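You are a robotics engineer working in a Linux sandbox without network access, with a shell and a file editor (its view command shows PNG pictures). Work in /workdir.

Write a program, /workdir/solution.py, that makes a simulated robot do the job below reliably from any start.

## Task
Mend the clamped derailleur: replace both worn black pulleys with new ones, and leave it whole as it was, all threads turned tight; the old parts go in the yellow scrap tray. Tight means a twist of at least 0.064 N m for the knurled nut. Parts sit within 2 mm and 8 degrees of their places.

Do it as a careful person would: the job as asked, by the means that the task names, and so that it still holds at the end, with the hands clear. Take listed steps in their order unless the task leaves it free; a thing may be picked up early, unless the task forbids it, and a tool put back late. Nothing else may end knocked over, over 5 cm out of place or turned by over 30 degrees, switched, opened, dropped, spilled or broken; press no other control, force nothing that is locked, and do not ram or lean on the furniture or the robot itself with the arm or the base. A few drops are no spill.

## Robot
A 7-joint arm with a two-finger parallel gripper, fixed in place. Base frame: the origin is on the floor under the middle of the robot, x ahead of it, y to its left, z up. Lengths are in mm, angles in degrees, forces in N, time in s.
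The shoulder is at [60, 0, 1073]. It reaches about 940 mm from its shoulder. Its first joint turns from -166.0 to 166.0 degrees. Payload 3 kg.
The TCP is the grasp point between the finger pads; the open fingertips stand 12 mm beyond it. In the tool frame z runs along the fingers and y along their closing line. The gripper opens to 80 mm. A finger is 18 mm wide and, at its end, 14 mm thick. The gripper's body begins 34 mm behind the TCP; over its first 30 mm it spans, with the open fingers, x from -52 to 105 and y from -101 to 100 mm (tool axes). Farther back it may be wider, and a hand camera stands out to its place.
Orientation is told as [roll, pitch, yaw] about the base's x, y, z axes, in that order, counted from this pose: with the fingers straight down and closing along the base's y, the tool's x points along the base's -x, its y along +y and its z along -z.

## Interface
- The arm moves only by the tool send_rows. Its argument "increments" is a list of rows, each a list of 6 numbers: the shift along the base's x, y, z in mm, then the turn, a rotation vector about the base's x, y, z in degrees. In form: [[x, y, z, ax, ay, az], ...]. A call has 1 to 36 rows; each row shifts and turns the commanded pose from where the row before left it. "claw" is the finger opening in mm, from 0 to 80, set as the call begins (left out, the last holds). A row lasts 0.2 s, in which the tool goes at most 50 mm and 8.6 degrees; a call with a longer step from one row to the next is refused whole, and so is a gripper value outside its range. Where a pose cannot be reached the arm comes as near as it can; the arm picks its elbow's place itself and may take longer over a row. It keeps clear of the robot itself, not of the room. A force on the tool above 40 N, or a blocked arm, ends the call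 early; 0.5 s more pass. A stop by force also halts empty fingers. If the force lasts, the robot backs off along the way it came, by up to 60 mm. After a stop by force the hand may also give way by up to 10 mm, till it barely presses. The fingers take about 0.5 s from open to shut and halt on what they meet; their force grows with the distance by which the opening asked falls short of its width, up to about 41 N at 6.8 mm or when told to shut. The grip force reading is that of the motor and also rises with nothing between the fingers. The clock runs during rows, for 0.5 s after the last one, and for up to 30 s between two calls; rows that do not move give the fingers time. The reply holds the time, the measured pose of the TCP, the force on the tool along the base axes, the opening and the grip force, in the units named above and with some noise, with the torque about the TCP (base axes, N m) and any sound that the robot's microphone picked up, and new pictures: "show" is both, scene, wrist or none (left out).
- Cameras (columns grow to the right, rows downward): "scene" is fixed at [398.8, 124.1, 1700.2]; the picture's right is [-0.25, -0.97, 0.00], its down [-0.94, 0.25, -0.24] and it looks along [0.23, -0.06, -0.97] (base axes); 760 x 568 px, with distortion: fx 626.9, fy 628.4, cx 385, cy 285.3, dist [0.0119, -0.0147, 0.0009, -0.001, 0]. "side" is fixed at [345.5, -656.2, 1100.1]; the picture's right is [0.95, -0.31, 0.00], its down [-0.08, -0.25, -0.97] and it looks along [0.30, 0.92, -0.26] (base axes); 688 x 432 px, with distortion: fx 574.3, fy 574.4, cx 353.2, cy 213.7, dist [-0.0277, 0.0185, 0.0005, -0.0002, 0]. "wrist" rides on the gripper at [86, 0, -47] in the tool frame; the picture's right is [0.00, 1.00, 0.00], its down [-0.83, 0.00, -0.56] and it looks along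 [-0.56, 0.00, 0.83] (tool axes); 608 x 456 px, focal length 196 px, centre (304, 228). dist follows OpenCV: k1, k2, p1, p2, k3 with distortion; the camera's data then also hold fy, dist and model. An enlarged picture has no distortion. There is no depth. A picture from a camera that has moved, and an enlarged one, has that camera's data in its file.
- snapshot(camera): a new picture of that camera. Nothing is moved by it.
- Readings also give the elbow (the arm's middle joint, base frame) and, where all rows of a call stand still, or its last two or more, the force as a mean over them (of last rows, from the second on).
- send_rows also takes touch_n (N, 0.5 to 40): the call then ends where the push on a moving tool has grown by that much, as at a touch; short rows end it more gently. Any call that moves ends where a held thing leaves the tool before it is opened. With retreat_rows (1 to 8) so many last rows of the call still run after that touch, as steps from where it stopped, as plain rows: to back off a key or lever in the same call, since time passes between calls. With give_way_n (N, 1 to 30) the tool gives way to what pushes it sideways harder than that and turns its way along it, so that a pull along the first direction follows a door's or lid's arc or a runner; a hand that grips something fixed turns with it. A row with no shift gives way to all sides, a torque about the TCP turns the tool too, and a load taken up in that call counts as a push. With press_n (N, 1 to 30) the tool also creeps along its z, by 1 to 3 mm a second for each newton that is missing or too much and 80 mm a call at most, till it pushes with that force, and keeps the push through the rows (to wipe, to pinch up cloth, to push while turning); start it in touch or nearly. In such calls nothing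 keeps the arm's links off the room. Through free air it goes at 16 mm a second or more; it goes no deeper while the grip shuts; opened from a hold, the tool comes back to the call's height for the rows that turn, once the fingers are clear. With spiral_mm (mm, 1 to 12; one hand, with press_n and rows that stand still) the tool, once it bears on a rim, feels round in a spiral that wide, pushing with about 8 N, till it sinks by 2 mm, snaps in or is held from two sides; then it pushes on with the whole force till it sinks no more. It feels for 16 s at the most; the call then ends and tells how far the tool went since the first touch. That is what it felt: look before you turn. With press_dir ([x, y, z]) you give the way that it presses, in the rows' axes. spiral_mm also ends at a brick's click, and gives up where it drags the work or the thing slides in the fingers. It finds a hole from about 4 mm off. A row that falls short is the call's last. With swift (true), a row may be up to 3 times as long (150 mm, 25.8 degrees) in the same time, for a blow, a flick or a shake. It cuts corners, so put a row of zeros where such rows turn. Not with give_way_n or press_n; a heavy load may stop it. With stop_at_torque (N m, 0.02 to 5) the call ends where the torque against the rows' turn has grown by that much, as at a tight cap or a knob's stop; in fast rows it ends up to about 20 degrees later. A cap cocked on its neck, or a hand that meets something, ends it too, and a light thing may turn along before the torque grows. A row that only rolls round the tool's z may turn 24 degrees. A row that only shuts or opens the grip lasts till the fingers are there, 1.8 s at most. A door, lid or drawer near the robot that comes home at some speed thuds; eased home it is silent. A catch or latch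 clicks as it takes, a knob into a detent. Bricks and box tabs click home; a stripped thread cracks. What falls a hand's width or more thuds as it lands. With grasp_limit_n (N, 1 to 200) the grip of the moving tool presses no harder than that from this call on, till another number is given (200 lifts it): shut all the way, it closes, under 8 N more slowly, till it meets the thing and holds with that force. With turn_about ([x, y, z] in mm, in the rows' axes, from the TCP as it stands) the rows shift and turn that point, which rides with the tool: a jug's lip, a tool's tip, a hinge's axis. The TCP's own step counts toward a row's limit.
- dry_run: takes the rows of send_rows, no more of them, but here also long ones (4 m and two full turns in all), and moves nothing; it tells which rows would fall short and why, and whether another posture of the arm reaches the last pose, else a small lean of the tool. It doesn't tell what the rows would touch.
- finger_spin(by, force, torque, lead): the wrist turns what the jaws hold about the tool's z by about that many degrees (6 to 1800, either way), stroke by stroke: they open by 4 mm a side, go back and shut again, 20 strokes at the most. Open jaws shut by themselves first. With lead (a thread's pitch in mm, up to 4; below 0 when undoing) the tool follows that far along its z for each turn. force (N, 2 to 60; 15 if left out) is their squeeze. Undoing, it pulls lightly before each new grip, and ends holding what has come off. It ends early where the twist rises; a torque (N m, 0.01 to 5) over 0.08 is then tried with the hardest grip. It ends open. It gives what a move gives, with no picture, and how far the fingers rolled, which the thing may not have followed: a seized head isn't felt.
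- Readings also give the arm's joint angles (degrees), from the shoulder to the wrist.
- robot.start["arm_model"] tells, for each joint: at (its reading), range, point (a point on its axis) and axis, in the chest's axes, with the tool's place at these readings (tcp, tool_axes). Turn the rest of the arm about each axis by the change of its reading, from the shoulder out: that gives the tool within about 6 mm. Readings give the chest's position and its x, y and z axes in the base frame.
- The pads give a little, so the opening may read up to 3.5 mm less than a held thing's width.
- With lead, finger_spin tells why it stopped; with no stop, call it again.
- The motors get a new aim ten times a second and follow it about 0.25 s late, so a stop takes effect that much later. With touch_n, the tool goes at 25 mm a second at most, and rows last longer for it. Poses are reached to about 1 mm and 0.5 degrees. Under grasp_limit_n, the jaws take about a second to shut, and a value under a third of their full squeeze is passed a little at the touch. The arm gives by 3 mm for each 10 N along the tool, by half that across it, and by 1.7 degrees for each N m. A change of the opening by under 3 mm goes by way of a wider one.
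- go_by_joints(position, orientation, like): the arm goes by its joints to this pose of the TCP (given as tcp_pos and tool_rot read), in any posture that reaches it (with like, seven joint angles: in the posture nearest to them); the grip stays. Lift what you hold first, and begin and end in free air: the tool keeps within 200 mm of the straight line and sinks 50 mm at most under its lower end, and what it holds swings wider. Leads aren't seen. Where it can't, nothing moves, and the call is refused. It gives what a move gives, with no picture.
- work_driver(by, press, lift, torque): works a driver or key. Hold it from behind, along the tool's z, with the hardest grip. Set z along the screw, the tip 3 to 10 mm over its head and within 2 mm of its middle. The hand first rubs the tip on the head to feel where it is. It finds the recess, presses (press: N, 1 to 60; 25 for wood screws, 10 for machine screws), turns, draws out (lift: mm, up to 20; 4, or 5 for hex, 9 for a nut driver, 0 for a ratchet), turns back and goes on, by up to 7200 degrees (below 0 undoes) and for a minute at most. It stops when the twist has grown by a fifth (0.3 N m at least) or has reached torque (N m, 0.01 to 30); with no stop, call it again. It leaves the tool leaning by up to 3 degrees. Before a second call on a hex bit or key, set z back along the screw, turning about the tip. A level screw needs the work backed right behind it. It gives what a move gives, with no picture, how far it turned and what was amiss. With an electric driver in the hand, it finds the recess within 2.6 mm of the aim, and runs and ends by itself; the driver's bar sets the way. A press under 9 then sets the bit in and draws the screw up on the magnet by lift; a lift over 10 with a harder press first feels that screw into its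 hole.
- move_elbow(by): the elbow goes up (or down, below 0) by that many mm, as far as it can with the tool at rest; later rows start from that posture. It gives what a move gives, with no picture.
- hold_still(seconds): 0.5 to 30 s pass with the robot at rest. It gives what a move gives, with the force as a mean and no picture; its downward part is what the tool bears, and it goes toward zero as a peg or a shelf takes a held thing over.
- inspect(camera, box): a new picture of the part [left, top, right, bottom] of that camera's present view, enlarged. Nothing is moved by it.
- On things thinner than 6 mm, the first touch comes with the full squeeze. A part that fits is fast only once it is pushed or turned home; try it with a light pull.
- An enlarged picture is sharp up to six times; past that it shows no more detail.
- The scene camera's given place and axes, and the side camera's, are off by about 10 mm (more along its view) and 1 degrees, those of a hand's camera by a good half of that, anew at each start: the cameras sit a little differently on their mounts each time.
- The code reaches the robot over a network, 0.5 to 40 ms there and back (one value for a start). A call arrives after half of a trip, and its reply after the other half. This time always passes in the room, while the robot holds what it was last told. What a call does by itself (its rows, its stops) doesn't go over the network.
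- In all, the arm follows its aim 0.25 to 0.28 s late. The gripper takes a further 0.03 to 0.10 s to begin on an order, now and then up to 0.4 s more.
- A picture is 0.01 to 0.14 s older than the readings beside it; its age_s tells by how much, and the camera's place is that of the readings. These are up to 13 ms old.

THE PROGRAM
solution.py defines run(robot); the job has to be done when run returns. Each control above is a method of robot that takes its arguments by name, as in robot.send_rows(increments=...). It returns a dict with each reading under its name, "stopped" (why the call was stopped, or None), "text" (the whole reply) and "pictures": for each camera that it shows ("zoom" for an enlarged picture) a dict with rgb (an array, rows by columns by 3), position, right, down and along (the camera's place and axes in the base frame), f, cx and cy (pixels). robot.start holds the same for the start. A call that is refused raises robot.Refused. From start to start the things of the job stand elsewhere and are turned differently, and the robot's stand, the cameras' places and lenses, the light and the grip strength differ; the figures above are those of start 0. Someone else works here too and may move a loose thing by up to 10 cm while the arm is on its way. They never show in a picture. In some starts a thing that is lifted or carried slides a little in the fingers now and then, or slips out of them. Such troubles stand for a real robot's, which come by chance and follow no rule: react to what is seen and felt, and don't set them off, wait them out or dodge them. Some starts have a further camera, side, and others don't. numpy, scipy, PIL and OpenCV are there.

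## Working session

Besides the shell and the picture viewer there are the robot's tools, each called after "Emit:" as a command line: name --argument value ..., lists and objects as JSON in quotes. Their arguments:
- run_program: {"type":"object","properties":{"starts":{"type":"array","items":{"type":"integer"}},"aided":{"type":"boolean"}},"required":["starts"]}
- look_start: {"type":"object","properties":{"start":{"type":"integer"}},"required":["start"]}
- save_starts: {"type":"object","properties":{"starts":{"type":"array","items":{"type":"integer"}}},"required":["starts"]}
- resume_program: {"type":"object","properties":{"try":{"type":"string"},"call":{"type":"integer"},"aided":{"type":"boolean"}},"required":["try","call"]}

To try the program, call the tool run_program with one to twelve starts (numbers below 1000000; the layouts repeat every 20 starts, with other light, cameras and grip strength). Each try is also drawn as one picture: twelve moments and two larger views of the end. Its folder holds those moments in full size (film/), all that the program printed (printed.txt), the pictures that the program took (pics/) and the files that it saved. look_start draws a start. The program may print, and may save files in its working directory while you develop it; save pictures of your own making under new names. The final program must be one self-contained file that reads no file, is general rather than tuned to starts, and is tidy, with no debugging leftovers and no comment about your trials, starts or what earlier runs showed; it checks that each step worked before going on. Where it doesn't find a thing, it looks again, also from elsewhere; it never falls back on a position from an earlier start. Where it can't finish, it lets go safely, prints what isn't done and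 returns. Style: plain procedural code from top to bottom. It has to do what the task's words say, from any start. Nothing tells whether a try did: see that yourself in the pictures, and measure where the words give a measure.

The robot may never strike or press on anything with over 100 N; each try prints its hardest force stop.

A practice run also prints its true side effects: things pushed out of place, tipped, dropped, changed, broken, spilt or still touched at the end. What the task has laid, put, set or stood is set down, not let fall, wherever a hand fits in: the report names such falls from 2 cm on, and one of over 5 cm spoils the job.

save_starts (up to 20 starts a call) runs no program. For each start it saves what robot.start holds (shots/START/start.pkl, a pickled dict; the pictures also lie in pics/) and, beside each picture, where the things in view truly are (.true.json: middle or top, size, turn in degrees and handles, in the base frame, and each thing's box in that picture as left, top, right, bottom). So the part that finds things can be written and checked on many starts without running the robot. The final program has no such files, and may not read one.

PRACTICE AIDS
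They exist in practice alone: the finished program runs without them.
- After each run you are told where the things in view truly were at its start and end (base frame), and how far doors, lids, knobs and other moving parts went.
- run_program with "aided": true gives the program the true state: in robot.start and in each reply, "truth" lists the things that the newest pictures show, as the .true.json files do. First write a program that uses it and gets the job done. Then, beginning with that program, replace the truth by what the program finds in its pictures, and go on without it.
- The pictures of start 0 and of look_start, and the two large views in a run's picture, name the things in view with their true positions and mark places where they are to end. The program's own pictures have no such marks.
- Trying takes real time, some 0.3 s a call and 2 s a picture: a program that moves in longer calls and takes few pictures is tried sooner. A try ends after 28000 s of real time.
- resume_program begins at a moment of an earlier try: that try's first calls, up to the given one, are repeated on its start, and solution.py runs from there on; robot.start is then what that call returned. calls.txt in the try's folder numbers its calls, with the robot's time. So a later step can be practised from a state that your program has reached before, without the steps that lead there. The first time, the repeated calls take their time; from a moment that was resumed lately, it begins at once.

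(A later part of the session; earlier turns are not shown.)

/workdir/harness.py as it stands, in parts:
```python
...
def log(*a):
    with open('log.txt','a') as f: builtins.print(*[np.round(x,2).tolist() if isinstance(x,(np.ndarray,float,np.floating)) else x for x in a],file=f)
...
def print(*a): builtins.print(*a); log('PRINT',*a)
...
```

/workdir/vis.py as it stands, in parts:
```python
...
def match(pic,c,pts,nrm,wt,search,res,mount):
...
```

```bash
cd /workdir && python3 ev.py 016; for s in 2 7; do awk '/PRINT trial/{f=1} f' runs/016_start$s/log.txt | grep -E "PRINT|fit kn|stand_up|bring/pick [0-9]" | cut -c1-130 | head -34; done
```

```text
016_start2 cpu 36.15
   #100 PRINT trial 0
   #127 bring/pick/move (490.2,183.8,779.7) y89.6 F[-1, 1, 4] w28.0 stopped in row 2: touch
   #142 bring/pick/move (490.8,182.4,779.7) y88.3 F[-1, 2, 3] w24.1 stopped in row 2: touch
   #160 bring/pick/move (491.4,180.0,779.3) y90.7 F[-1, -1, 2] w28.4 stopped in row 2: touch
   #176 bring/pick/move (492.5,177.6,779.2) y90.7 F[0, -1, 4] w23.6 stopped in row 2: touch
   #194 bring/pick/move (490.9,177.5,779.4) y91.5 F[1, 0, 2] w28.0 stopped in row 2: touch
   #212 bring/pick/move (491.1,174.6,780.1) y92.6 F[-1, 0, 3] w24.0 stopped in row 2: touch
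   #227 bring/pick/move (491.7,175.5,779.6) y91.7 F[-1, 0, 4] w28.0 stopped in row 2: touch
   #242 bring/pick/move (492.2,174.3,780.1) y91.4 F[0, 1, 2] w23.7 stopped in row 2: touch
   #243 PRINT the knurled nut could not be put in its place
   #243 PRINT trial 1
   #258 pick/settle/move (492.3,174.3,779.1) y92.4 F[0, -2, 9] w27.9 
   #259 pick/settle/move (492.2,175.0,778.7) y92.5 F[-2, -2, 13] w28.2 
   #260 pick/move (492.3,175.9,779.5) y92.5 F[-1, 2, 4] w27.9 stopped in row 3: touch
   #261 PRINT trial 2
   #275 pick/move (492.4,172.6,779.6) y94.0 F[-1, 0, 4] w27.9 stopped in row 2: touch
   #276 PRINT trial 3
   #290 pick/move (492.0,170.1,780.0) y92.7 F[-1, 0, 3] w27.9 stopped in row 2: touch
016_start7 cpu 76.93
   #99 PRINT trial 0
   #122 bring/pick/move (469.7,179.4,776.7) y49.1 F[-6, -4, 18] w27.9 
   #123 pick/settle/move (469.8,179.5,776.2) y49.2 F[-6, -3, 28] w27.8 
   #124 pick/settle/move (470.5,180.2,774.1) y48.9 F[-1, 0, -1] w27.9 stopped in row 1: the force on the tool passed its limit at 41 N (the 
   #142 PRINT trial 1
   #199 PRINT trial 2
   #256 PRINT trial 3
   #344 bring/pick/move (528.0,24.2,767.5) y19.8 F[0, -1, 1] w27.9 stopped in row 3: touch
   #360 bring/pick/move (527.7,23.2,771.6) y20.7 F[0, 0, 0] w23.6 stopped in row 2: touch
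   #373 bring/pick/move (527.3,23.5,771.7) y20.0 F[1, 0, 0] w27.8 stopped in row 2: touch
   #388 bring/pick/move (527.9,23.5,771.5) y20.1 F[0, 0, 0] w24.0 stopped in row 2: touch
   #404 bring/pick/move (528.3,23.3,771.7) y20.2 F[-1, -1, 2] w27.7 stopped in row 2: touch
   #425 bring/pick/move (527.7,22.6,771.6) y19.5 F[-1, -1, 1] w27.7 stopped in row 2: touch
   #439 bring/pick/move (527.2,24.3,771.3) y20.4 F[1, 0, 0] w23.8 stopped in row 2: touch
   #440 PRINT the knurled nut could not be put in its place
PRINT trial 0
    fit knurled nut 1 [474.8, 147.06, 753.85] yaw -0.41 slant 7.54 score 0.28 TRUE [491.0, 183.0, 754.0] yaw 180.0 tilt 90
    fit knurled nut 1 [482.22, 143.4, 746.49] yaw 39.8 slant 8.47 score 0.2 TRUE [491.0, 183.0, 754.0] yaw 180.0 tilt 90
    fit knurled nut 1 [489.78, 177.22, 763.33] yaw 0.48 slant 20.99 score 0.46 TRUE [491.0, 183.0, 754.0] yaw 180.0 tilt 90
    fit knurled nut 1 [492.1, 174.53, 755.4] yaw 91.71 slant 6.98 score 0.48 TRUE [491.0, 183.0, 754.0] yaw 180.0 tilt 90
    fit knurled nut 1 [493.95, 171.58, 767.22] yaw -3.3 slant 4.03 score 0.23 TRUE [491.0, 183.0, 754.0] yaw 180.0 tilt 90
    fit knurled nut 2 [490.16, 182.28, 746.85] yaw 89.53 slant 6.32 score 0.38 TRUE [491.0, 183.0, 754.0] yaw 180.0 tilt 90
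    fit knurled nut 1 [489.97, 182.06, 747.06] yaw 88.48 slant 6.86 score 0.36 TRUE [491.0, 183.0, 754.0] yaw 180.0 tilt 90
    fit knurled nut 1 [491.72, 176.3, 752.65] yaw 91.68 slant 6.67 score 0.46 TRUE [491.0, 182.0, 754.0] yaw 180.0 tilt 90
    fit knurled nut 1 [490.42, 184.46, 747.0] yaw -1.69 slant 15.3 score 0.26 TRUE [491.0, 182.0, 754.0] yaw 180.0 tilt 90
    fit knurled nut 2 [490.53, 181.71, 746.78] yaw 88.4 slant 6.73 score 0.4 TRUE [491.0, 182.0, 754.0] yaw 180.0 tilt 90
    fit knurled nut 1 [490.6, 181.47, 746.88] yaw 88.19 slant 6.63 score 0.42 TRUE [491.0, 182.0, 754.0] yaw 180.0 tilt 90
    fit knurled nut 1 [491.86, 175.57, 751.32] yaw 91.96 slant 6.05 score 0.46 TRUE [492.0, 180.0, 754.0] yaw -179.0 tilt 90
    fit knurled nut 1 [490.96, 181.11, 747.93] yaw 3.51 slant 12.31 score 0.27 TRUE [492.0, 180.0, 754.0] yaw -179.0 tilt 90
    fit knurled nut 2 [490.88, 179.78, 746.66] yaw 90.33 slant 5.2 score 0.41 TRUE [492.0, 180.0, 754.0] yaw -179.0 tilt 90
    fit knurled nut 1 [490.75, 179.48, 746.86] yaw 89.16 slant 5.96 score 0.43 TRUE [492.0, 180.0, 754.0] yaw -179.0 tilt 90
    fit knurled nut 1 [493.86, 171.94, 753.44] yaw 92.44 slant 5.35 score 0.44 TRUE [493.0, 179.0, 754.0] yaw -179.0 tilt 90
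    fit knurled nut 1 [492.98, 175.23, 749.95] yaw 92.63 slant 4.53 score 0.41 TRUE [493.0, 179.0, 754.0] yaw -179.0 tilt 90
    fit knurled nut 2 [492.78, 177.65, 746.76] yaw 90.63 slant 1.99 score 0.37 TRUE [493.0, 179.0, 754.0] yaw -179.0 tilt 90
    fit knurled nut 1 [492.46, 177.36, 746.88] yaw 89.36 slant 2.36 score 0.41 TRUE [493.0, 179.0, 754.0] yaw -179.0 tilt 90
    fit knurled nut 1 [491.92, 171.24, 752.12] yaw 92.58 slant 3.24 score 0.43 TRUE [491.0, 177.0, 753.0] yaw -178.0 tilt 90
    fit knurled nut 1 [490.27, 176.62, 749.44] yaw 0.56 slant 12.23 score 0.29 TRUE [491.0, 177.0, 753.0] yaw -178.0 tilt 90
    fit knurled nut 2 [490.53, 177.0, 745.87] yaw 91.41 slant 0.62 score 0.41 TRUE [491.0, 177.0, 753.0] yaw -178.0 tilt 90
    fit knurled nut 1 [490.48, 176.83, 745.97] yaw 91.46 slant 0.5 score 0.43 TRUE [491.0, 177.0, 753.0] yaw -178.0 tilt 90
    fit knurled nut 1 [492.18, 169.97, 752.0] yaw 93.23 slant 3.57 score 0.45 TRUE [491.0, 176.0, 753.0] yaw -177.0 tilt 90
    fit knurled nut 1 [490.25, 176.88, 747.76] yaw 3.96 slant 12.84 score 0.3 TRUE [491.0, 176.0, 753.0] yaw -177.0 tilt 90
    fit knurled nut 2 [491.09, 174.54, 747.04] yaw 92.69 slant 0.64 score 0.43 TRUE [491.0, 176.0, 753.0] yaw -177.0 tilt 90
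    fit knurled nut 1 [491.06, 174.44, 747.12] yaw 92.42 slant 0.33 score 0.43 TRUE [491.0, 176.0, 753.0] yaw -177.0 tilt 90
    fit knurled nut 1 [493.31, 168.42, 753.01] yaw 94.21 slant 4.28 score 0.44 TRUE [492.0, 175.0, 753.0] yaw -177.0 tilt 90
    fit knurled nut 1 [491.15, 175.52, 748.39] yaw 1.37 slant 11.31 score 0.3 TRUE [492.0, 175.0, 753.0] yaw -177.0 tilt 90
    fit knurled nut 2 [491.75, 174.7, 746.32] yaw 91.58 slant 0.46 score 0.4 TRUE [492.0, 175.0, 753.0] yaw -177.0 tilt 90
    fit knurled nut 1 [491.86, 174.65, 746.41] yaw 91.03 slant 0.35 score 0.41 TRUE [492.0, 175.0, 753.0] yaw -177.0 tilt 90
    fit knurled nut 1 [494.68, 168.52, 752.48] yaw 93.33 slant 3.37 score 0.44 TRUE [493.0, 174.0, 753.0] yaw -177.0 tilt 90
    fit knurled nut 1 [492.88, 175.03, 748.23] yaw 0.7 slant 10.12 score 0.3 TRUE [493.0, 174.0, 753.0] yaw -177.0 tilt 90
PRINT trial 0
    fit knurled nut 1 [468.54, 180.55, 734.38] yaw 2.54 slant 2.31 score 0.79 TRUE [469.0, 179.0, 745.0] yaw -46.0 tilt 0
    fit knurled nut 1 [468.7, 179.07, 739.88] yaw -0.93 slant 0.62 score 0.54 TRUE [469.0, 179.0, 745.0] yaw -46.0 tilt 0
    fit knurled nut 1 [468.7, 178.83, 740.27] yaw -0.82 slant 0.68 score 0.54 TRUE [469.0, 179.0, 745.0] yaw -46.0 tilt 0
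    fit knurled nut 2 [468.68, 179.24, 739.83] yaw -0.91 slant 0.61 score 0.54 TRUE [469.0, 179.0, 745.0] yaw -46.0 tilt 0
    fit knurled nut 1 [468.49, 179.2, 740.02] yaw -0.49 slant 0.45 score 0.58 TRUE [469.0, 179.0, 745.0] yaw -46.0 tilt 0
#128 bring/pick 189.2 468.6 179.4 753.6 r -0.2 0.2 49.1 F -0.04 -0.2 -0.11 Mz -0.02 w 14.2 g 38.0 j2 26 | 0.0 0.0 0.0
    fit knurled nut 1 [449.5, 173.36, 785.35] yaw 39.61 slant 2.14 score 0.54 TRUE [449.0, 173.0, 790.0] yaw -5.0 tilt 0
    fit knurled nut 1 [449.3, 173.74, 785.27] yaw 42.52 slant 1.16 score 0.55 TRUE [449.0, 173.0, 790.0] yaw -5.0 tilt 0
    fit knurled nut 1 [449.91, 173.14, 740.62] yaw 0.9 slant 0.81 score 0.54 TRUE [450.0, 174.0, 745.0] yaw -5.0 tilt 0
    fit knurled nut 1 [449.91, 172.96, 740.86] yaw 0.93 slant 0.82 score 0.54 TRUE [450.0, 174.0, 745.0] yaw -5.0 tilt 0
PRINT trial 1
    fit knurled nut 1 [450.03, 173.2, 740.78] yaw 1.61 slant 1.1 score 0.55 TRUE [450.0, 174.0, 745.0] yaw -5.0 tilt 0
    fit knurled nut 1 [449.86, 169.54, 742.7] yaw 94.29 slant 5.73 score 0.26 TRUE [450.0, 174.0, 745.0] yaw -5.0 tilt 0
    fit knurled nut 2 [450.05, 173.58, 740.24] yaw 0.39 slant 0.47 score 0.56 TRUE [450.0, 174.0, 745.0] yaw -5.0 tilt 0
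    fit knurled nut 1 [450.13, 173.49, 740.28] yaw 0.59 slant 0.37 score 0.61 TRUE [450.0, 174.0, 745.0] yaw -5.0 tilt 0
    fit knurled nut 1 [434.35, 228.47, 741.72] yaw 0.32 slant 0.31 score 0.51 TRUE [436.0, 229.0, 745.0] yaw -77.0 tilt 0
    fit knurled nut 1 [432.32, 228.29, 741.5] yaw 21.23 slant 7.81 score 0.23 TRUE [436.0, 229.0, 745.0] yaw -77.0 tilt 0
    fit knurled nut 2 [434.57, 228.57, 741.02] yaw 0.45 slant 0.49 score 0.55 TRUE [436.0, 229.0, 745.0] yaw -77.0 tilt 0
    fit knurled nut 1 [434.54, 228.6, 740.97] yaw -0.24 slant 0.82 score 0.61 TRUE [436.0, 229.0, 745.0] yaw -77.0 tilt 0
#185 bring/pick 248.0 434.2 229.7 754.3 r -0.2 0.3 20.3 F -0.03 -0.07 0.22 Mz 0.05 w 14.0 g 37.8 j2 25 | 0.0 0.0 0.0
    fit knurled nut 1 [448.39, 174.44, 783.77] yaw 71.44 slant 2.26 score 0.52 TRUE [448.0, 175.0, 788.0] yaw -8.0 tilt 0
    fit knurled nut 1 [448.35, 174.42, 783.78] yaw 71.31 slant 2.16 score 0.52 TRUE [448.0, 175.0, 788.0] yaw -8.0 tilt 0
    fit knurled nut 1 [449.25, 173.06, 740.9] yaw 0.76 slant 0.15 score 0.55 TRUE [449.0, 174.0, 745.0] yaw -8.0 tilt 0
    fit knurled nut 1 [449.23, 172.93, 741.07] yaw 1.06 slant 0.25 score 0.55 TRUE [449.0, 174.0, 745.0] yaw -8.0 tilt 0
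PRINT trial 2
    fit knurled nut 1 [449.19, 172.88, 740.69] yaw -2.12 slant 0.49 score 0.54 TRUE [449.0, 174.0, 745.0] yaw -8.0 tilt 0
    fit knurled nut 1 [449.11, 172.66, 740.98] yaw -0.69 slant 0.04 score 0.54 TRUE [449.0, 174.0, 745.0] yaw -8.0 tilt 0
    fit knurled nut 2 [449.17, 172.85, 740.68] yaw -2.39 slant 0.42 score 0.57 TRUE [449.0, 174.0, 745.0] yaw -8.0 tilt 0
    fit knurled nut 1 [449.16, 172.84, 740.67] yaw -2.75 slant 0.34 score 0.61 TRUE [449.0, 174.0, 745.0] yaw -8.0 tilt 0
    fit knurled nut 1 [472.82, 166.2, 741.54] yaw -1.1 slant 0.92 score 0.48 TRUE [472.0, 167.0, 745.0] yaw 53.0 tilt 0
    fit knurled nut 1 [470.79, 169.48, 734.62] yaw 108.28 slant 4.79 score 0.21 TRUE [472.0, 167.0, 745.0] yaw 53.0 tilt 0
    fit knurled nut 2 [472.09, 166.63, 739.85] yaw 0.0 slant 0.98 score 0.49 TRUE [472.0, 167.0, 745.0] yaw 53.0 tilt 0
    fit knurled nut 1 [472.18, 166.61, 739.79] yaw -0.11 slant 1.29 score 0.52 TRUE [472.0, 167.0, 745.0] yaw 53.0 tilt 0
```

```bash
cd /workdir && cat > t26.py <<'EOF'
import re,glob,numpy as np
np.set_printoptions(suppress=True,precision=2)
rows=[]
for d in glob.glob('runs/016*'):
    prev=None
    for l in open(d+'/log.txt'):
        m=re.match(r'#(\d+) (\S+) ([\d.]+) (\S+) (\S+) (\S+) r .* F (\S+) (\S+) (\S+) Mz.*\| (\S+) (\S+) (\S+)',l)
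        if m:
            p=np.array([float(m[i]) for i in(4,5,6)]); c=np.array([float(m[i]) for i in(10,11,12)]); F=np.linalg.norm([float(m[i]) for i in(7,8,9)])
            if prev is not None and 'stopped' not in l and F<2.2: rows.append(('settle' in m[2],not c.any(),*c,*(p-prev)))
            prev=p
R=np.array(rows,float); S=R[R[:,0]==1]; Z=R[R[:,1]==1]
print(len(S),'still: moved rms',Z[:,5:].std(0),'share moved',np.mean(np.abs(Z[:,5:]).max(1)>.35))
for k in range(3):
    c,a=S[:,2+k],S[:,5+k]; g=c@a/(c@c); print('axis',k,'cmd rms',c.std().round(2),'gain',g.round(2),'resid',(a-g*c).std().round(2),'err after',(a-c).std().round(2))
EOF
python3 t26.py
```

```text
60 still: moved rms [0.32 0.29 0.31] share moved 0.24025974025974026
axis 0 cmd rms 0.79 gain 1.25 resid 0.48 err after 0.53
axis 1 cmd rms 0.66 gain 1.27 resid 0.49 err after 0.52
axis 2 cmd rms 0.82 gain 1.27 resid 0.5 err after 0.56
```

```bash
cd /workdir && ls && wc -l src/*.py && cat src/a_head.py src/b_shapes.py src/c_vision.py
```

```text
__pycache__
body.py
build.sh
dev.py
devlib.py
ed.py
ev.py
harness.py
mont.py
nutdata.pkl
pics
runs
shots
solution.py
src
start0
t1.py
t10.py
t11.py
t12.py
t13.py
t14.py
t15.py
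t16.py
t17.py
t18.py
t19.py
t2.py
t20.py
t21.py
t22.py
t23.py
t24.py
t25.py
t26.py
t3.py
t4.py
t5.py
t6.py
t7.py
t8.py
t9.py
vis.py
   46 src/a_head.py
   98 src/b_shapes.py
  168 src/c_vision.py
   84 src/d_arm.py
  100 src/e_rig.py
  130 src/f_room.py
   55 src/g_find.py
  245 src/h_handle.py
   86 src/i_thread.py
   88 src/j_job.py
   23 src/z_test.py
 1123 total
"""Replace both worn pulleys of the clamped derailleur.

Lengths are in mm and angles in degrees. A pose is a pair (position, 3x3 axes) in the base frame.
The hand's own axes equal the base's while it points down with no turn. A part's origin is the
middle of the face that it rests on.
"""
import cv2
import numpy as np
from scipy.optimize import least_squares
from scipy.spatial import cKDTree
from scipy.spatial.transform import Rotation

UP = np.array([0.0, 0.0, 1.0])
STILL = [0.0] * 6

# The derailleur: half the distance between its studs, and heights over the bench.
STUD = 36.0
SIDES = (('left', STUD), ('right', -STUD))
PULLEY_SEAT = 43.0
PLATE_SEAT = 51.0
NUT_SEAT = 53.0
STUD_TOP = 61.0
NUT_HEIGHT = 10.0
PITCH = 0.8
FIRM = 0.12             # N m: the twist asked of a nut, well over the 0.064 that counts as tight

TRAY_INSIDE = (41.0, 66.0)
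TRAY_FLOOR = 4.0
TRAY_HEIGHT = 26.0

FINGERTIP = 12.5        # how far the fingers reach beyond the TCP
TRAVEL = 92.0           # height of the TCP over the bench on its way
USUAL_BENCH = 740.0     # a first guess of the bench's height, for aiming the cameras
SURE = 0.36             # the score from which a part counts as seen

now = {}                # what is known at present: the last reply, the calibration, the places of things


class Failed(Exception):
    """The job cannot go on."""


class Dropped(Exception):
    """The held part has left the fingers."""


# ---------------------------------------------------------------- shapes of the parts

def turn(yaw, pitch=0.0, roll=0.0):
    return Rotation.from_euler('xyz', [roll, pitch, yaw], degrees=True).as_matrix()


def heading(axes):
    return np.degrees(np.arctan2(axes[1, 0], axes[0, 0]))


def slant(axes):
    return np.degrees(np.arccos(np.clip(axes[2, 2], -1, 1)))


def apart(a, b):
    return np.hypot(a[0] - b[0], a[1] - b[1])


def ring(radius, centre=0.0, corners=48):
    return centre + radius * np.exp(2j * np.pi * np.arange(corners) / corners)


def edge(corners, z, count, lower=False):
    """Rows of point, tangent and face normal along a level outline, given anticlockwise as complex numbers."""
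    loop = np.append(corners, corners[0])
    run = np.append(0, np.cumsum(np.abs(np.diff(loop))))
    at = (np.arange(count) + 0.5) * run[-1] / count
    point = np.interp(at, run, loop)
    way = np.diff(loop)[np.searchsorted(run, at) - 1]
    way /= np.abs(way)
    zero = np.zeros(count)
    face = [way.imag, -way.real, zero] if lower else [zero, zero, zero + 1]
    return np.column_stack([point.real, point.imag, zero + z, way.real, way.imag, zero] + face)


def mirrored(quarter):
    half = np.append(quarter, -np.conj(quarter[::-1]))
    return np.append(half, -half)


def pulley_edges(flank):
    """flank: radius and angle of the corners of half a tooth, from its tip to the bottom of the gap."""
    half = np.array([radius * np.exp(1j * np.radians(angle)) for radius, angle in flank])
    teeth = np.outer(ring(1, corners=11), np.append(np.conj(half[::-1]), half)).ravel()
    holes = [edge(ring(1.75, -centre), 5.5, 8) for centre in ring(14.3, corners=11)]
    return np.vstack(holes + [edge(teeth, 5.5, 176), edge(teeth, 2.5, 110, lower=True),
                              edge(ring(11.0), 8, 60), edge(ring(3.15), 8, 20)])


def plate_edges():
    end = STUD + 15 * np.exp(1j * np.radians(np.linspace(0, 124, 10)))
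    outline = mirrored(np.append(end, 14 + 9j))
    return np.vstack([edge(outline, 2, 170), edge(outline, 0, 90, lower=True),
                      edge(ring(2.85, STUD), 2, 30), edge(ring(2.85, -STUD), 2, 30)])


def nut_edges():
    return np.vstack([edge(ring(7.5), NUT_HEIGHT, 70), edge(ring(2.87), NUT_HEIGHT, 50),
                      edge(ring(7.45), 0.15, 50, lower=True)])


def lying_nut_edges():
    rims = np.vstack([edge(ring(7.35), z, 60, lower=True) for z in (-5, 5)])
    ribs = [[7.4 * p.real, 7.4 * p.imag, z, 0, 0, 1, p.real, p.imag, 0]
            for p in ring(1, corners=24) for z in (-3.5, -1.2, 1.2, 3.5)]
    rows = np.vstack([rims, ribs]).reshape(-1, 3, 3) @ turn(0, 90).T
    rows[:, 0, 2] += 7.4
    return rows.reshape(-1, 9)


def tray_rim(across, along, radius):
    return mirrored(along - radius + 1j * (across - radius) + radius * np.exp(1j * np.linspace(0, np.pi / 2, 5)))


def spots(points, z):
    return np.column_stack([np.real(points), np.imag(points), np.full(len(points), z)])


# edges: what a camera sees of the part; period: the turn after which it looks the same;
# patch and colour: points on it, and the ranges of its chroma there against that of the bench;
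# size: its radius; grip: the height of the TCP over its origin; below: how far the fingers may reach past it;
# width: what the jaws read on it; opening: what they open to around it.
NUT = dict(name='knurled nut', edges=nut_edges(), period=0, size=7.5, grip=13.4, below=0, width=14.0, opening=28,
           patch=spots(ring(5.2, corners=12), NUT_HEIGHT), colour=((-0.2, 0.5), (0.25, 3.0)))
LYING_NUT = dict(NUT, edges=lying_nut_edges(), period=180, patch=spots(ring(3.5, corners=12), 13.5))
PLATE = dict(name='cage plate', edges=plate_edges(), period=180, size=51, grip=15.2, below=0, width=12.8, opening=28,
             patch=spots(np.append(ring(11, STUD, 8), ring(11, -STUD, 8)), 2), colour=((-0.3, 0.12), (-0.45, 0.1)))
OLD = dict(name='worn black pulley', period=360 / 11, size=24.5, grip=12.8, below=3.5, width=47.7, opening=60,
           edges=pulley_edges([(24.4, 0.1), (20.6, 3.0), (18.9, 6.3), (18.2, 16.3)]),
           patch=spots(ring(17, corners=11), 5.5), colour=((-0.3, 0.3), (-0.45, 0.4)))
NEW = dict(OLD, name='new red pulley', colour=((0.35, 3.0), (-0.8, 0.6)),
           edges=pulley_edges([(24.4, 2.1), (22.5, 4.8), (19.9, 8.4), (18.8, 12.0), (18.4, 16.3)]))
TRAY = dict(name='yellow scrap tray', period=180, size=80,
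            edges=np.vstack([edge(tray_rim(*rim), TRAY_HEIGHT, 200) for rim in ((44.2, 69.2, 7), (42.2, 67.2, 5))]),
            walls=edge(tray_rim(*TRAY_INSIDE, 4), TRAY_HEIGHT, 120),
            patch=spots(tray_rim(34, 58, 12), 4), colour=((-0.2, 0.35), (0.1, 3.0)))


# ---------------------------------------------------------------- pictures

def make_view(picture, mount=np.zeros(6)):
    """A picture with its camera's pose, corrected by mount: a shift and a turn in the camera's axes."""
    left, _, right = np.linalg.svd(np.column_stack([picture['right'], picture['down'], picture['along']]))
    axes = left @ right
    return dict(picture, raw=picture, fields={}, at=picture['position'] + axes @ mount[:3],
                axes=axes @ Rotation.from_rotvec(mount[3:6], degrees=True).as_matrix())


def project(view, points):
    seen = (np.asarray(points, float) - view['at']) @ view['axes']
    depth = np.maximum(seen[..., 2], 1e-3)
    x, y = seen[..., 0] / depth, seen[..., 1] / depth
    if view.get('dist') is not None:
        k1, k2, p1, p2, k3 = view['dist']
        r2 = np.minimum(x * x + y * y, 1.5)
        bend = 1 + k1 * r2 + k2 * r2 ** 2 + k3 * r2 ** 3
        x, y = x * bend + 2 * p1 * x * y + p2 * (r2 + 2 * x * x), y * bend + 2 * p2 * x * y + p1 * (r2 + 2 * y * y)
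    return np.stack([view['cx'] + view['f'] * x - 0.5, view['cy'] + view.get('fy', view['f']) * y - 0.5], -1)


def sample(view, points):
    """The colours at a grid of points; black outside the picture."""
    pixels = np.clip(project(view, points), -1e4, 1e4).astype(np.float32)
    return cv2.remap(view['rgb'], pixels, None, cv2.INTER_LINEAR)


def level_grid(centre, cells, step):
    along = np.arange(-cells, cells + 1) * step
    x, y = np.meshgrid(along, along)
    return np.stack([x, y, 0 * x], -1) + centre


def chroma(rgb):
    """log(red / green) and log(green / blue), which do not change with the brightness."""
    return -np.diff(np.log(rgb.astype(np.float32) + 6), axis=-1)


def edge_field(rgb, blur):
    """The direction of the edge at each pixel as a vector of twice its angle, of length near 1 where it is clear."""
    smooth = cv2.GaussianBlur(np.log(rgb.astype(np.float32) + 20), (0, 0), blur)
    dx = cv2.Sobel(smooth, cv2.CV_32F, 1, 0, scale=blur / 8)
    dy = cv2.Sobel(smooth, cv2.CV_32F, 0, 1, scale=blur / 8)
    xx, yy, xy = (dx * dx).sum(-1), (dy * dy).sum(-1), (dx * dy).sum(-1)
    strength = np.sqrt(xx + yy)
    return np.dstack([yy - xx, -2 * xy]) / (strength * (strength + 0.05) + 1e-9)[..., None]


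def facing(edges, pose, view):
    """The edges of a part at this pose that face the camera."""
    eye = (view['at'] - pose[0]) @ pose[1]
    return edges[((eye - edges[:, :3]) * edges[:, 6:]).sum(1) > 0]


def has_colour(part, pose, view):
    colour = np.median(chroma(sample(view, [part['patch'] @ pose[1].T + pose[0]]))[0], 0) - now['bench colour']
    return all(low < value < high for value, (low, high) in zip(colour, part['colour']))


def agreement(view, edges, positions, axes, blur):
    """For each of many poses, how well the picture's edges run along those of the part (1 at the best)."""
    pixels = round(max(1.0, blur * view['f'] / np.linalg.norm(positions[0] - view['at'])) * 2) / 2
    if pixels not in view['fields']:
        view['fields'][pixels] = edge_field(view['rgb'], pixels)
    axes = (view['axes'].T @ axes).astype(np.float32)
    edges = edges.astype(np.float32)
    seen = axes @ edges[:, :3].T + ((positions - view['at']) @ view['axes']).astype(np.float32)[..., None]
    way = axes @ edges[:, 3:6].T
    x, y = seen[:, 0] / seen[:, 2], seen[:, 1] / seen[:, 2]
    dx, dy = way[:, 0] - x * way[:, 2], way[:, 1] - y * way[:, 2]
    field = cv2.remap(view['fields'][pixels], np.float32(view['cx'] - 0.5 + view['f'] * x),
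                      np.float32(view['cy'] - 0.5 + view['f'] * y), cv2.INTER_LINEAR)
    return ((field[..., 0] * (dx * dx - dy * dy) + field[..., 1] * 2 * dx * dy) / (dx * dx + dy * dy + 1e-9)).mean(1)


def sight_axes(view, point):
    """Axes whose z runs along the line of sight to a point."""
    ray = (point - view['at']) / np.linalg.norm(point - view['at'])
    side = np.cross(view['axes'][:, 1], ray)
    side /= np.linalg.norm(side)
    return np.column_stack([side, np.cross(ray, side), ray])


def fit(part, views, pose, across, along, tilt, upright=False):
    """Refine a pose on the edges in the views; gives the pose and its score.

    It may be off by about so many mm across and along the first view's line of sight (with upright: the vertical),
    and by tilt degrees.
    """
    frame = np.eye(3) if upright else sight_axes(views[0], pose[0])
    spread = np.array([across, across, along, tilt, tilt, tilt]) + 1e-3
    middle = part['edges'][:, :3].mean(0)
    pivot = pose[0] + pose[1] @ middle
    edges = [facing(part['edges'], pose, view) for view in views]
    chance = np.random.default_rng(0)
    mean, cover = np.zeros(6), np.eye(6)
    for blur in np.repeat([0.8, 0.4, 0.2, 0.12], 5):
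        draws = np.vstack([mean, chance.multivariate_normal(mean, cover, 300)])
        axes = Rotation.from_rotvec(draws[:, 3:] * spread[3:] @ frame.T, degrees=True).as_matrix() @ pose[1]
        positions = pivot + draws[:, :3] * spread[:3] @ frame.T - axes @ middle
        scores = np.mean([agreement(view, e, positions, axes, blur) for view, e in zip(views, edges)], 0)
        best = draws[np.argsort(0.002 * (draws ** 2).sum(1) - scores)[:30]]
        cover = 0.25 * cover + (best - mean).T @ (best - mean) / len(best)
        mean = best.mean(0)
    return (positions[0], axes[0]), scores[0]


def scan(part, view, near, reach, yaws=None, keep=4):
    """The best places for a level part within reach of near, at near's height, as (score, pose)."""
    step = max(0.25, reach / 200, part['size'] / 70, 0.8 * np.linalg.norm(near - view['at']) / view['f'])
    if yaws is None:
        yaws = np.arange(0, part['period'] or 1, np.degrees(3 * step / part['size']))
    top = near + UP * np.median(part['edges'][:, 2])
    inner, outer = int((part['size'] + 12) / step), int(reach / step) + 1
    field = edge_field(sample(view, level_grid(top, inner + outer, step)), 1.3)
    maps = []
    for yaw in yaws:
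        edges = facing(part['edges'], (near, turn(yaw)), view)
        rays = edges[:, :3] @ turn(yaw).T + near - view['at']
        flat = view['at'] + rays * (top[2] - view['at'][2]) / rays[:, 2:] - top
        way = edges[:, 3:6] @ turn(yaw).T
        way = way - rays * way[:, 2:] / rays[:, 2:]
        angle = 2 * np.arctan2(way[:, 1], way[:, 0])
        cell = np.clip(np.rint(flat / step).astype(int) + inner, 0, 2 * inner)
        stamp = np.zeros((2 * inner + 1, 2 * inner + 1, 2), np.float32)
        np.add.at(stamp, (cell[:, 1], cell[:, 0]), np.column_stack([np.cos(angle), np.sin(angle)]) / len(edges))
        maps.append(cv2.matchTemplate(field, stamp, cv2.TM_CCORR))
    score, which = np.max(maps, 0), np.argmax(maps, 0)
    places = level_grid(near, outer, step)
    found = []
    for _ in range(keep):
        cell = np.unravel_index(np.argmax(score), score.shape)
        found.append((score[cell], (places[cell], turn(yaws[which[cell]]))))
        score[np.linalg.norm(places - places[cell], axis=-1) < 0.4 * part['size']] = -1
    return found


def spot_cage(view, near, reach):
    """The derailleur by its colours: two brass spots on a grey plate, over a blue base, with nothing red around.

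    Gives the point midway between the nuts' tops and the heading in which the base extends, or None.
    """
    tops, ground = (level_grid(near - UP * drop, int(reach / 2), 2.0) for drop in (0, NUT_SEAT))
    seen = sample(view, tops).any(-1) & sample(view, ground).any(-1)
    if not seen.any():
        return None
    usual = np.median(chroma(sample(view, ground))[seen], 0)
    high, low = ((chroma(sample(view, grid)) - usual) * seen[..., None] for grid in (tops, ground))
    brass = cv2.GaussianBlur(high[..., 1], (0, 0), 2) - cv2.GaussianBlur(high[..., 1], (0, 0), 5)
    peaks = (brass == cv2.dilate(brass, np.ones((9, 9)))) & (brass > 0.05)
    places, strengths = tops[peaks], np.minimum(brass[peaks], 0.12)
    blue, red = ground[low.sum(-1) < -0.3], tops[high[..., 0] > 0.5]
    misfit = np.abs(np.linalg.norm(places[:, None] - places, axis=-1) - 2 * STUD) / 12
    best, found = 0.02, None
    for i, j in zip(*np.nonzero(misfit < 1)):
        middle, left = (places[i] + places[j]) / 2, places[i] - places[j]
        axes = turn(np.degrees(np.arctan2(-left[0], left[1])))
        base = (np.abs((blue - middle) @ axes - [35, 0, 0]) < 60).all(1).sum() / 60 ** 2
        teeth = (np.abs((red - middle) @ axes) < [25, 55, 1]).all(1).sum() / (25 * 55)
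        plate = sample(view, [middle + np.outer(np.linspace(-0.28, 0.28, 9), left)])
        grey = np.mean(np.abs(chroma(plate) - usual + 0.09).max(-1) < 0.13)
        score = min(strengths[i], strengths[j]) * (base - 10 * teeth) * grey * (1 - misfit[i, j] ** 2)
        if score > best:
            best, found = score, (middle, heading(axes))
    return found
```

```bash
cd /workdir && cat src/d_arm.py src/e_rig.py src/f_room.py
```

```text
# ---------------------------------------------------------------- the arm

def tcp():
    return np.array(now['reply']['tcp_pos'], float)


def azimuth(point):
    return np.degrees(np.arctan2(point[1], point[0]))


def angles():
    """The hand's yaw, pitch and roll; the last joint tells which full turn the yaw is in."""
    roll, pitch, yaw = now['reply']['tool_rot']
    rough = azimuth(tcp()) - now['reply']['joint angles'][6]
    return np.array([yaw + 360 * round((rough - yaw) / 360), pitch, roll])


def hand():
    return tcp(), turn(*angles())


def level(yaw):
    return np.array([yaw, 0.0, 0.0])


def can_turn_to(yaw, point):
    return -112 < yaw - azimuth(point) < 190


def send(rows, **options):
    now['reply'] = reply = now['robot'].send_rows(increments=np.asarray(rows, float).tolist(), **options)
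    if now['carried'] and reply['grip_width'] < 4:
        now['carried'] = None
        raise Dropped
    return reply


def move(point, aim=None, step=35, **options):
    """A straight move of the TCP, the hand turning to the angles aim. False if a touch ended it."""
    if aim is not None:
        now['aim'] = np.asarray(aim, float)
    start, shift = angles(), point - tcp()
    count = int(max(np.linalg.norm(shift) / step, np.abs(now['aim'] - start).sum() / 8.4)) + 1
    axes = Rotation.from_matrix([turn(*between) for between in np.linspace(start, now['aim'], count + 1)])
    rows = np.column_stack([np.tile(shift / count, (count, 1)), (axes[1:] * axes[:-1].inv()).as_rotvec(degrees=True)])
    return not any(send(rows[first:first + 36], **options)['stopped'] for first in range(0, count, 36))


def rise(by, **options):
    return move(tcp() + UP * by, **options)


def settle(point, within=0.35):
    """Work off what a move has left over."""
    for _ in range(4):
        if np.linalg.norm((point - tcp()) * [1, 1, 0.6]) > within:
            move(point)


def open_to(width):
    now['carried'] = None
    send([STILL], claw=min(80.0, float(width)))


def rolls(by, lift=0.0):
    count = int(abs(by) / 23.5) + 1
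    return [[0, 0, lift / count, 0, 0, by / count]] * count


def look(point, half):
    """A picture of the hand's camera, at rest, enlarged to half mm on each side of point."""
    send([STILL])
    position, axes = hand()
    camera = dict(now['camera'], position=position + axes @ now['camera']['position'],
                  **{name: axes @ now['camera'][name] for name in ('right', 'down', 'along')})
    view = make_view(camera, now['mount'])
    size = np.array(camera['rgb'].shape[1::-1])
    span = np.minimum(size / 2, half * view['f'] / np.linalg.norm(point - view['at']) * size / size[1])
    middle = np.clip(project(view, point), span, size - span)
    reply = now['robot'].inspect(camera='wrist', box=[int(v) for v in np.append(middle - span, middle + span)])
    zoom = reply['pictures']['zoom']
    return make_view(dict(camera, **{name: zoom[name] for name in ('rgb', 'f', 'cx', 'cy')}), now['mount'])


# ---------------------------------------------------------------- finding the derailleur

def on_cage(ahead, left, height):
    """A point in the derailleur's own axes: from the middle of its cage, and over the bench."""
    return now['cage'] + turn(now['heading']) @ [ahead, left, height]


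def set_cage(nut_tops, yaw):
    now['cage'], now['heading'] = nut_tops - UP * (NUT_SEAT + NUT_HEIGHT), yaw


def over_bench(point, height):
    return np.array([point[0], point[1], now['cage'][2] + height])


def find_derailleur():
    """Spot it with the fixed camera, then confirm it from above with the hand's camera."""
    home = tcp()
    guess = np.array([400, 0, USUAL_BENCH + NUT_SEAT + NUT_HEIGHT])
    for swing in (None, -35, -70, 20):
        if swing is not None:
            move(np.append(tcp()[:2], home[2]))
            aside = turn(azimuth(home) + swing) @ [380, 0, home[2]]
            move(aside, level(np.clip(0, azimuth(aside) - 90, azimuth(aside) + 90)), touch_n=10)
            send([STILL])
        found = None
        for camera in ('scene', 'wrist'):
            found = found or spot_cage(make_view(now['robot'].snapshot(camera=camera)['pictures'][camera]), guess, 900)
        if found and np.hypot(*found[0][:2]) < 900:
            set_cage(*found)
            move(on_cage(0, 0, 210), level(now['heading']), claw=30)
            found = spot_cage(look(found[0], 150), found[0], 120)
            if found:
                return set_cage(*found)
    raise Failed('the derailleur was not found')


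def nut_pixels(view, reach):
    """Where the tops of the nuts show in the picture, by side."""
    top = dict(NUT, edges=NUT['edges'][NUT['edges'][:, 2] > 0])
    seen = []
    for side in (STUD, -STUD):
        rough = scan(top, view, on_cage(0, side, NUT_SEAT), reach)[0][1]
        pose, score = fit(top, [view], rough, 0.5, 1, 0)
        if score > 0.3:
            seen.append((view['raw'], side, project(view, pose[0] + UP * NUT_HEIGHT)))
    return seen


def adjust(sightings, height, doubt):
    """Solve for the camera's mount and the cage's place that explain the sightings; gives their misses in mm."""
    def misses(x):
        rows = []
        for picture, side, pixel in sightings:
            view, top = make_view(picture, x[:6]), x[6:9] + turn(x[9]) @ [0, side, 0]
            rows.append((project(view, top) - pixel) * np.linalg.norm(top - view['at']) / view['f'])
        return np.concatenate(rows + [x[:3] * 0.02, x[3:6] * 0.15, [(x[8] - height) * 0.15 / doubt]])

    start = np.concatenate([now['mount'], on_cage(0, 0, NUT_SEAT + NUT_HEIGHT), [now['heading']]])
    result = least_squares(misses, start, loss='soft_l1', f_scale=0.15)
    now['mount'] = result.x[:6]
    set_cage(result.x[6:9], result.x[9])
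    return np.linalg.norm(result.fun[:-7].reshape(-1, 2), axis=1)


def feel_nut_top():
    """The height of the nuts' tops, by a light touch with the shut fingers."""
    above = on_cage(0, -STUD, NUT_SEAT + NUT_HEIGHT + FINGERTIP + 8)
    move(above + UP * 20, level(now['heading'] + 90), claw=0)
    move(above, step=10, touch_n=4)
    if move(above - UP * 16, step=2, touch_n=3):
        raise Failed('the nut was not felt where it was seen')
    send([STILL] * 3, press_n=4)
    height = tcp()[2] - FINGERTIP
    rise(30)
    return height


def calibrate():
    """Look at the nuts from all round, to learn both where the cage is and how the camera sits on the hand."""
    for _ in range(2):
        views, sightings = [], []
        height = on_cage(0, 0, NUT_SEAT + NUT_HEIGHT)[2]
        for ahead, left, up, yaw, pitch in ((30, 0, 170, 0, 0), (0, 0, 110, 0, 0), (0, 20, 130, -70, 0),
                                            (0, 0, 100, -80, 0), (0, 0, 120, 30, -15), (0, 0, 110, 45, 22),
                                            (0, 0, 100, 170, 0), (0, -30, 130, 130, 0), (0, 0, 100, 90, 0)):
            move(on_cage(ahead, left, up), [now['heading'] + yaw, pitch, 0], claw=50)
            views.append(look(on_cage(0, 0, NUT_SEAT + NUT_HEIGHT), 55))
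            sightings += nut_pixels(views[-1], 16)
            if sightings:
                adjust(sightings, height, 20)
        sightings = [seen for view in views for seen in nut_pixels(make_view(view['raw'], now['mount']), 2)]
        if len(sightings) >= 12 and np.median(adjust(sightings, height, 20)) < 0.4:
            adjust(sightings, feel_nut_top(), 0.1)
            return
        now['mount'] = np.zeros(6)
        find_derailleur()
    raise Failed('the nuts of the derailleur could not be measured')


# ---------------------------------------------------------------- room for the hand

def tidy(mask, operation, cells):
    return cv2.morphologyEx(mask.astype(np.uint8), operation, np.ones((cells, cells))) > 0


def blobs(mask, least):
    """The connected parts of a mask with at least so many cells, the largest first."""
    count, labels = cv2.connectedComponents(mask.astype(np.uint8), connectivity=4)
    parts = sorted((labels == label for label in range(1, count)), key=np.count_nonzero, reverse=True)
    return [part for part in parts if part.sum() >= least]


def survey():
    """Map the free bench and what stands on and around it; note roughly where the tray and the new pulleys are."""
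    move(on_cage(-110, 0, 280), level(now['heading']), claw=0)
    view = look(on_cage(0, 0, 0), 1000)
    grid = level_grid(on_cage(-40, 0, 0), 130, 3.0)
    ahead, left, _ = np.moveaxis((grid - now['cage']) @ turn(now['heading']), -1, 0)
    rgb = sample(view, grid)
    seen = tidy(rgb.any(-1), cv2.MORPH_ERODE, 5)
    front = seen & (np.abs(ahead + 150) < 100) & (np.abs(left) < 180)
    colour = chroma(cv2.GaussianBlur(rgb, (0, 0), 1))
    usual = now['bench colour'] = np.median(colour[front], 0)
    terms = np.dstack([seen, ahead, left, ahead * left])
    for _ in range(3):
        off = colour - usual
        plain = tidy(seen & (np.abs(off).max(-1) < 0.05) & (np.abs(off.sum(-1)) < 0.055), cv2.MORPH_OPEN, 5)
        bench = max(blobs(plain, 1), key=lambda part: (part & front).sum(), default=None)
        if bench is None:
            raise Failed('no free bench was seen')
        usual = terms @ np.linalg.lstsq(terms[bench], colour[bench], rcond=None)[0]
    colour = off

    cage = (np.abs(ahead - 35) < 85) & (np.abs(left) < 85)
    yellow = blobs(tidy(colour[..., 1] > 0.3, cv2.MORPH_CLOSE, 5) & seen, 500)[:1]
    red = blobs(tidy(colour[..., 0] > 0.5, cv2.MORPH_CLOSE, 9) & seen, 110)[:2]
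    board = np.zeros_like(bench)
    if red:
        ends = [grid[part].mean(0) for part in red]
        line = np.abs((grid - np.mean(ends, 0)) @ turn(azimuth(ends[-1] - ends[0])))
        board = (line[..., 0] < 68) & (line[..., 1] < 150) & seen & ~bench
    tray = tidy(yellow[0], cv2.MORPH_DILATE, 9) if yellow else np.zeros_like(bench)
    other = tidy(seen & ~(bench | cage | board | tray), cv2.MORPH_OPEN, 7)
    walls = tidy(other & (colour.sum(-1) < 0.06), cv2.MORPH_OPEN, 7)
    heights = np.select([walls, other, board & ~tray], [1000, 120, 10], 0)
    heights[1::2], heights[:, 1::2] = 0, 0
    links = [(0, side * STUD, STUD_TOP) for side in (1, -1)]
    links += [(p.real, p.imag, PULLEY_SEAT) for side in (-1, 0, 1) for p in ring(15, side * STUD * 1j, 10)]
    links += [(p.real, p.imag, 55) for middle in np.linspace(24 + 22j, 60 - 28j, 5) for p in ring(11, middle, 8)]
    now['fixed'] = np.vstack([(grid + heights[..., None] * UP)[heights > 0], [on_cage(*link) for link in links]])
    now['taken'] = grid[tidy(bench, cv2.MORPH_DILATE, 3) & ~bench]
    now['free'] = grid[::3, ::3][bench[::3, ::3]]

    for keys, part, masks, height in ((['tray'], TRAY, yellow, 0), (['left new', 'right new'], NEW, red, 18)):
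        places = [grid[mask].mean(0) for mask in masks] + [on_cage(-60, 0, 0)] * 2
        for key, place in zip(keys, places):
            towards = (view['at'] - place) * (height + 12) / (view['at'] - place)[2]
            now['things'][key] = part, (over_bench(place + towards, height), np.eye(3))


def obstacles(but=None):
    """The tops of all that the hand must keep clear of."""
    tops = [part.get('walls', part['edges'])[::2, :3] @ pose[1].T + pose[0]
            for key, (part, pose) in now['things'].items() if key not in (but, now['carried'])]
    return np.vstack(tops + [now['fixed']])


def clearance(tops, point, aim, opening):
    """The least gap between the hand and these tops; a gap at the fingers counts fourfold."""
    tops = tops[(np.abs(tops[:, :2] - point[:2]).max(1) < 170) & (tops[:, 2] > point[2] - FINGERTIP + 1.5)] - point
    tops[:, 2] = np.minimum(tops[:, 2], 150)
    x, y, z = (tops @ turn(*aim)).T
    least = 50.0
    for back, front, right, left, bottom, weight in (
            (9, 9, opening / 2 + 15, opening / 2 + 15, -50, 4),     # fingertips
            (11, 11, opening / 2 + 26, opening / 2 + 26, 19, 4),    # knuckles
            (32, 32, 101, 101, 34, 1),                              # body
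            (105, 52, 18, 18, 34, 1),                               # camera
            (45, 80, 80, 45, 95, 1)):                               # wrist
        gaps = np.max([-back - x, x - front, -right - y, y - left, bottom - z], 0)
        least = min(least, weight * gaps.min(initial=50))
    return least


def travel(point, aim):
    """Go up, across and down to a point, turning the hand where there is room for that."""
    height = max(point[2], now['cage'][2] + TRAVEL)
    if tcp()[2] < height - 3:
        rise(height - tcp()[2], step=15)
    old, aim, tops = now['aim'], np.asarray(aim, float), obstacles()
    here, there, middle = tcp(), np.append(point[:2], height), np.append(on_cage(-60, 0, 0)[:2], height)

    def merit(legs):
        poses = np.array([np.append(here, old)] + [np.append(*leg) for leg in legs])
        gap = min(clearance(tops, pose[:3], pose[3:], now['reply']['grip_width'])
                  for a, b in zip(poses, poses[1:]) for pose in np.linspace(a, b, 12))
        return min(gap, 15) - len(legs)

    legs = max([[(there, aim)], [(here, aim), (there, aim)], [(there, old), (there, aim)],
                [(middle, old), (middle, aim), (there, aim)]], key=merit)
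    for leg in legs + [(point, aim)] * bool(point[2] < height - 1):
        if not move(*leg, step=25 if now['carried'] else 35):
            raise Failed('the way of the hand was blocked')


def hover(point, height):
    """Bring the camera over a point, as near as the hand has room."""
    tops = obstacles()
    for share in np.linspace(0, 1, 9):
        spot = over_bench(point + (on_cage(-60, 0, 0) - point) * share, height)
        aim = level(np.clip(now['aim'][0], azimuth(spot) - 110, azimuth(spot) + 185))
        if np.hypot(*spot[:2]) < 840 and clearance(tops, spot, aim, 60) > 12:
            break
    travel(spot, aim)


def free_spot(part, aim):
    """A place on the bare bench, near the derailleur, where the hand can set this part down."""
    tops, places = obstacles(), now['free']
    outline = part['edges'][::15, :3] @ turn(aim[0]).T
    room = cKDTree(np.vstack([tops, now['taken']])[:, :2]).query((places[:, None] + outline)[..., :2])[0].min(1)
    merits = np.minimum(room, 35) - 0.08 * apart(places.T, on_cage(-130, 0, 0))
    choices = [(merits[i] + min(clearance(tops, places[i] + UP * part['grip'], aim, part['opening']), 20), i)
               for i in np.argsort(-merits)[:400] if room[i] > 8 and can_turn_to(aim[0], places[i])]
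    if not choices:
        raise Failed('there is no room on the bench for the ' + part['name'])
    return places[max(choices)[1]]
```

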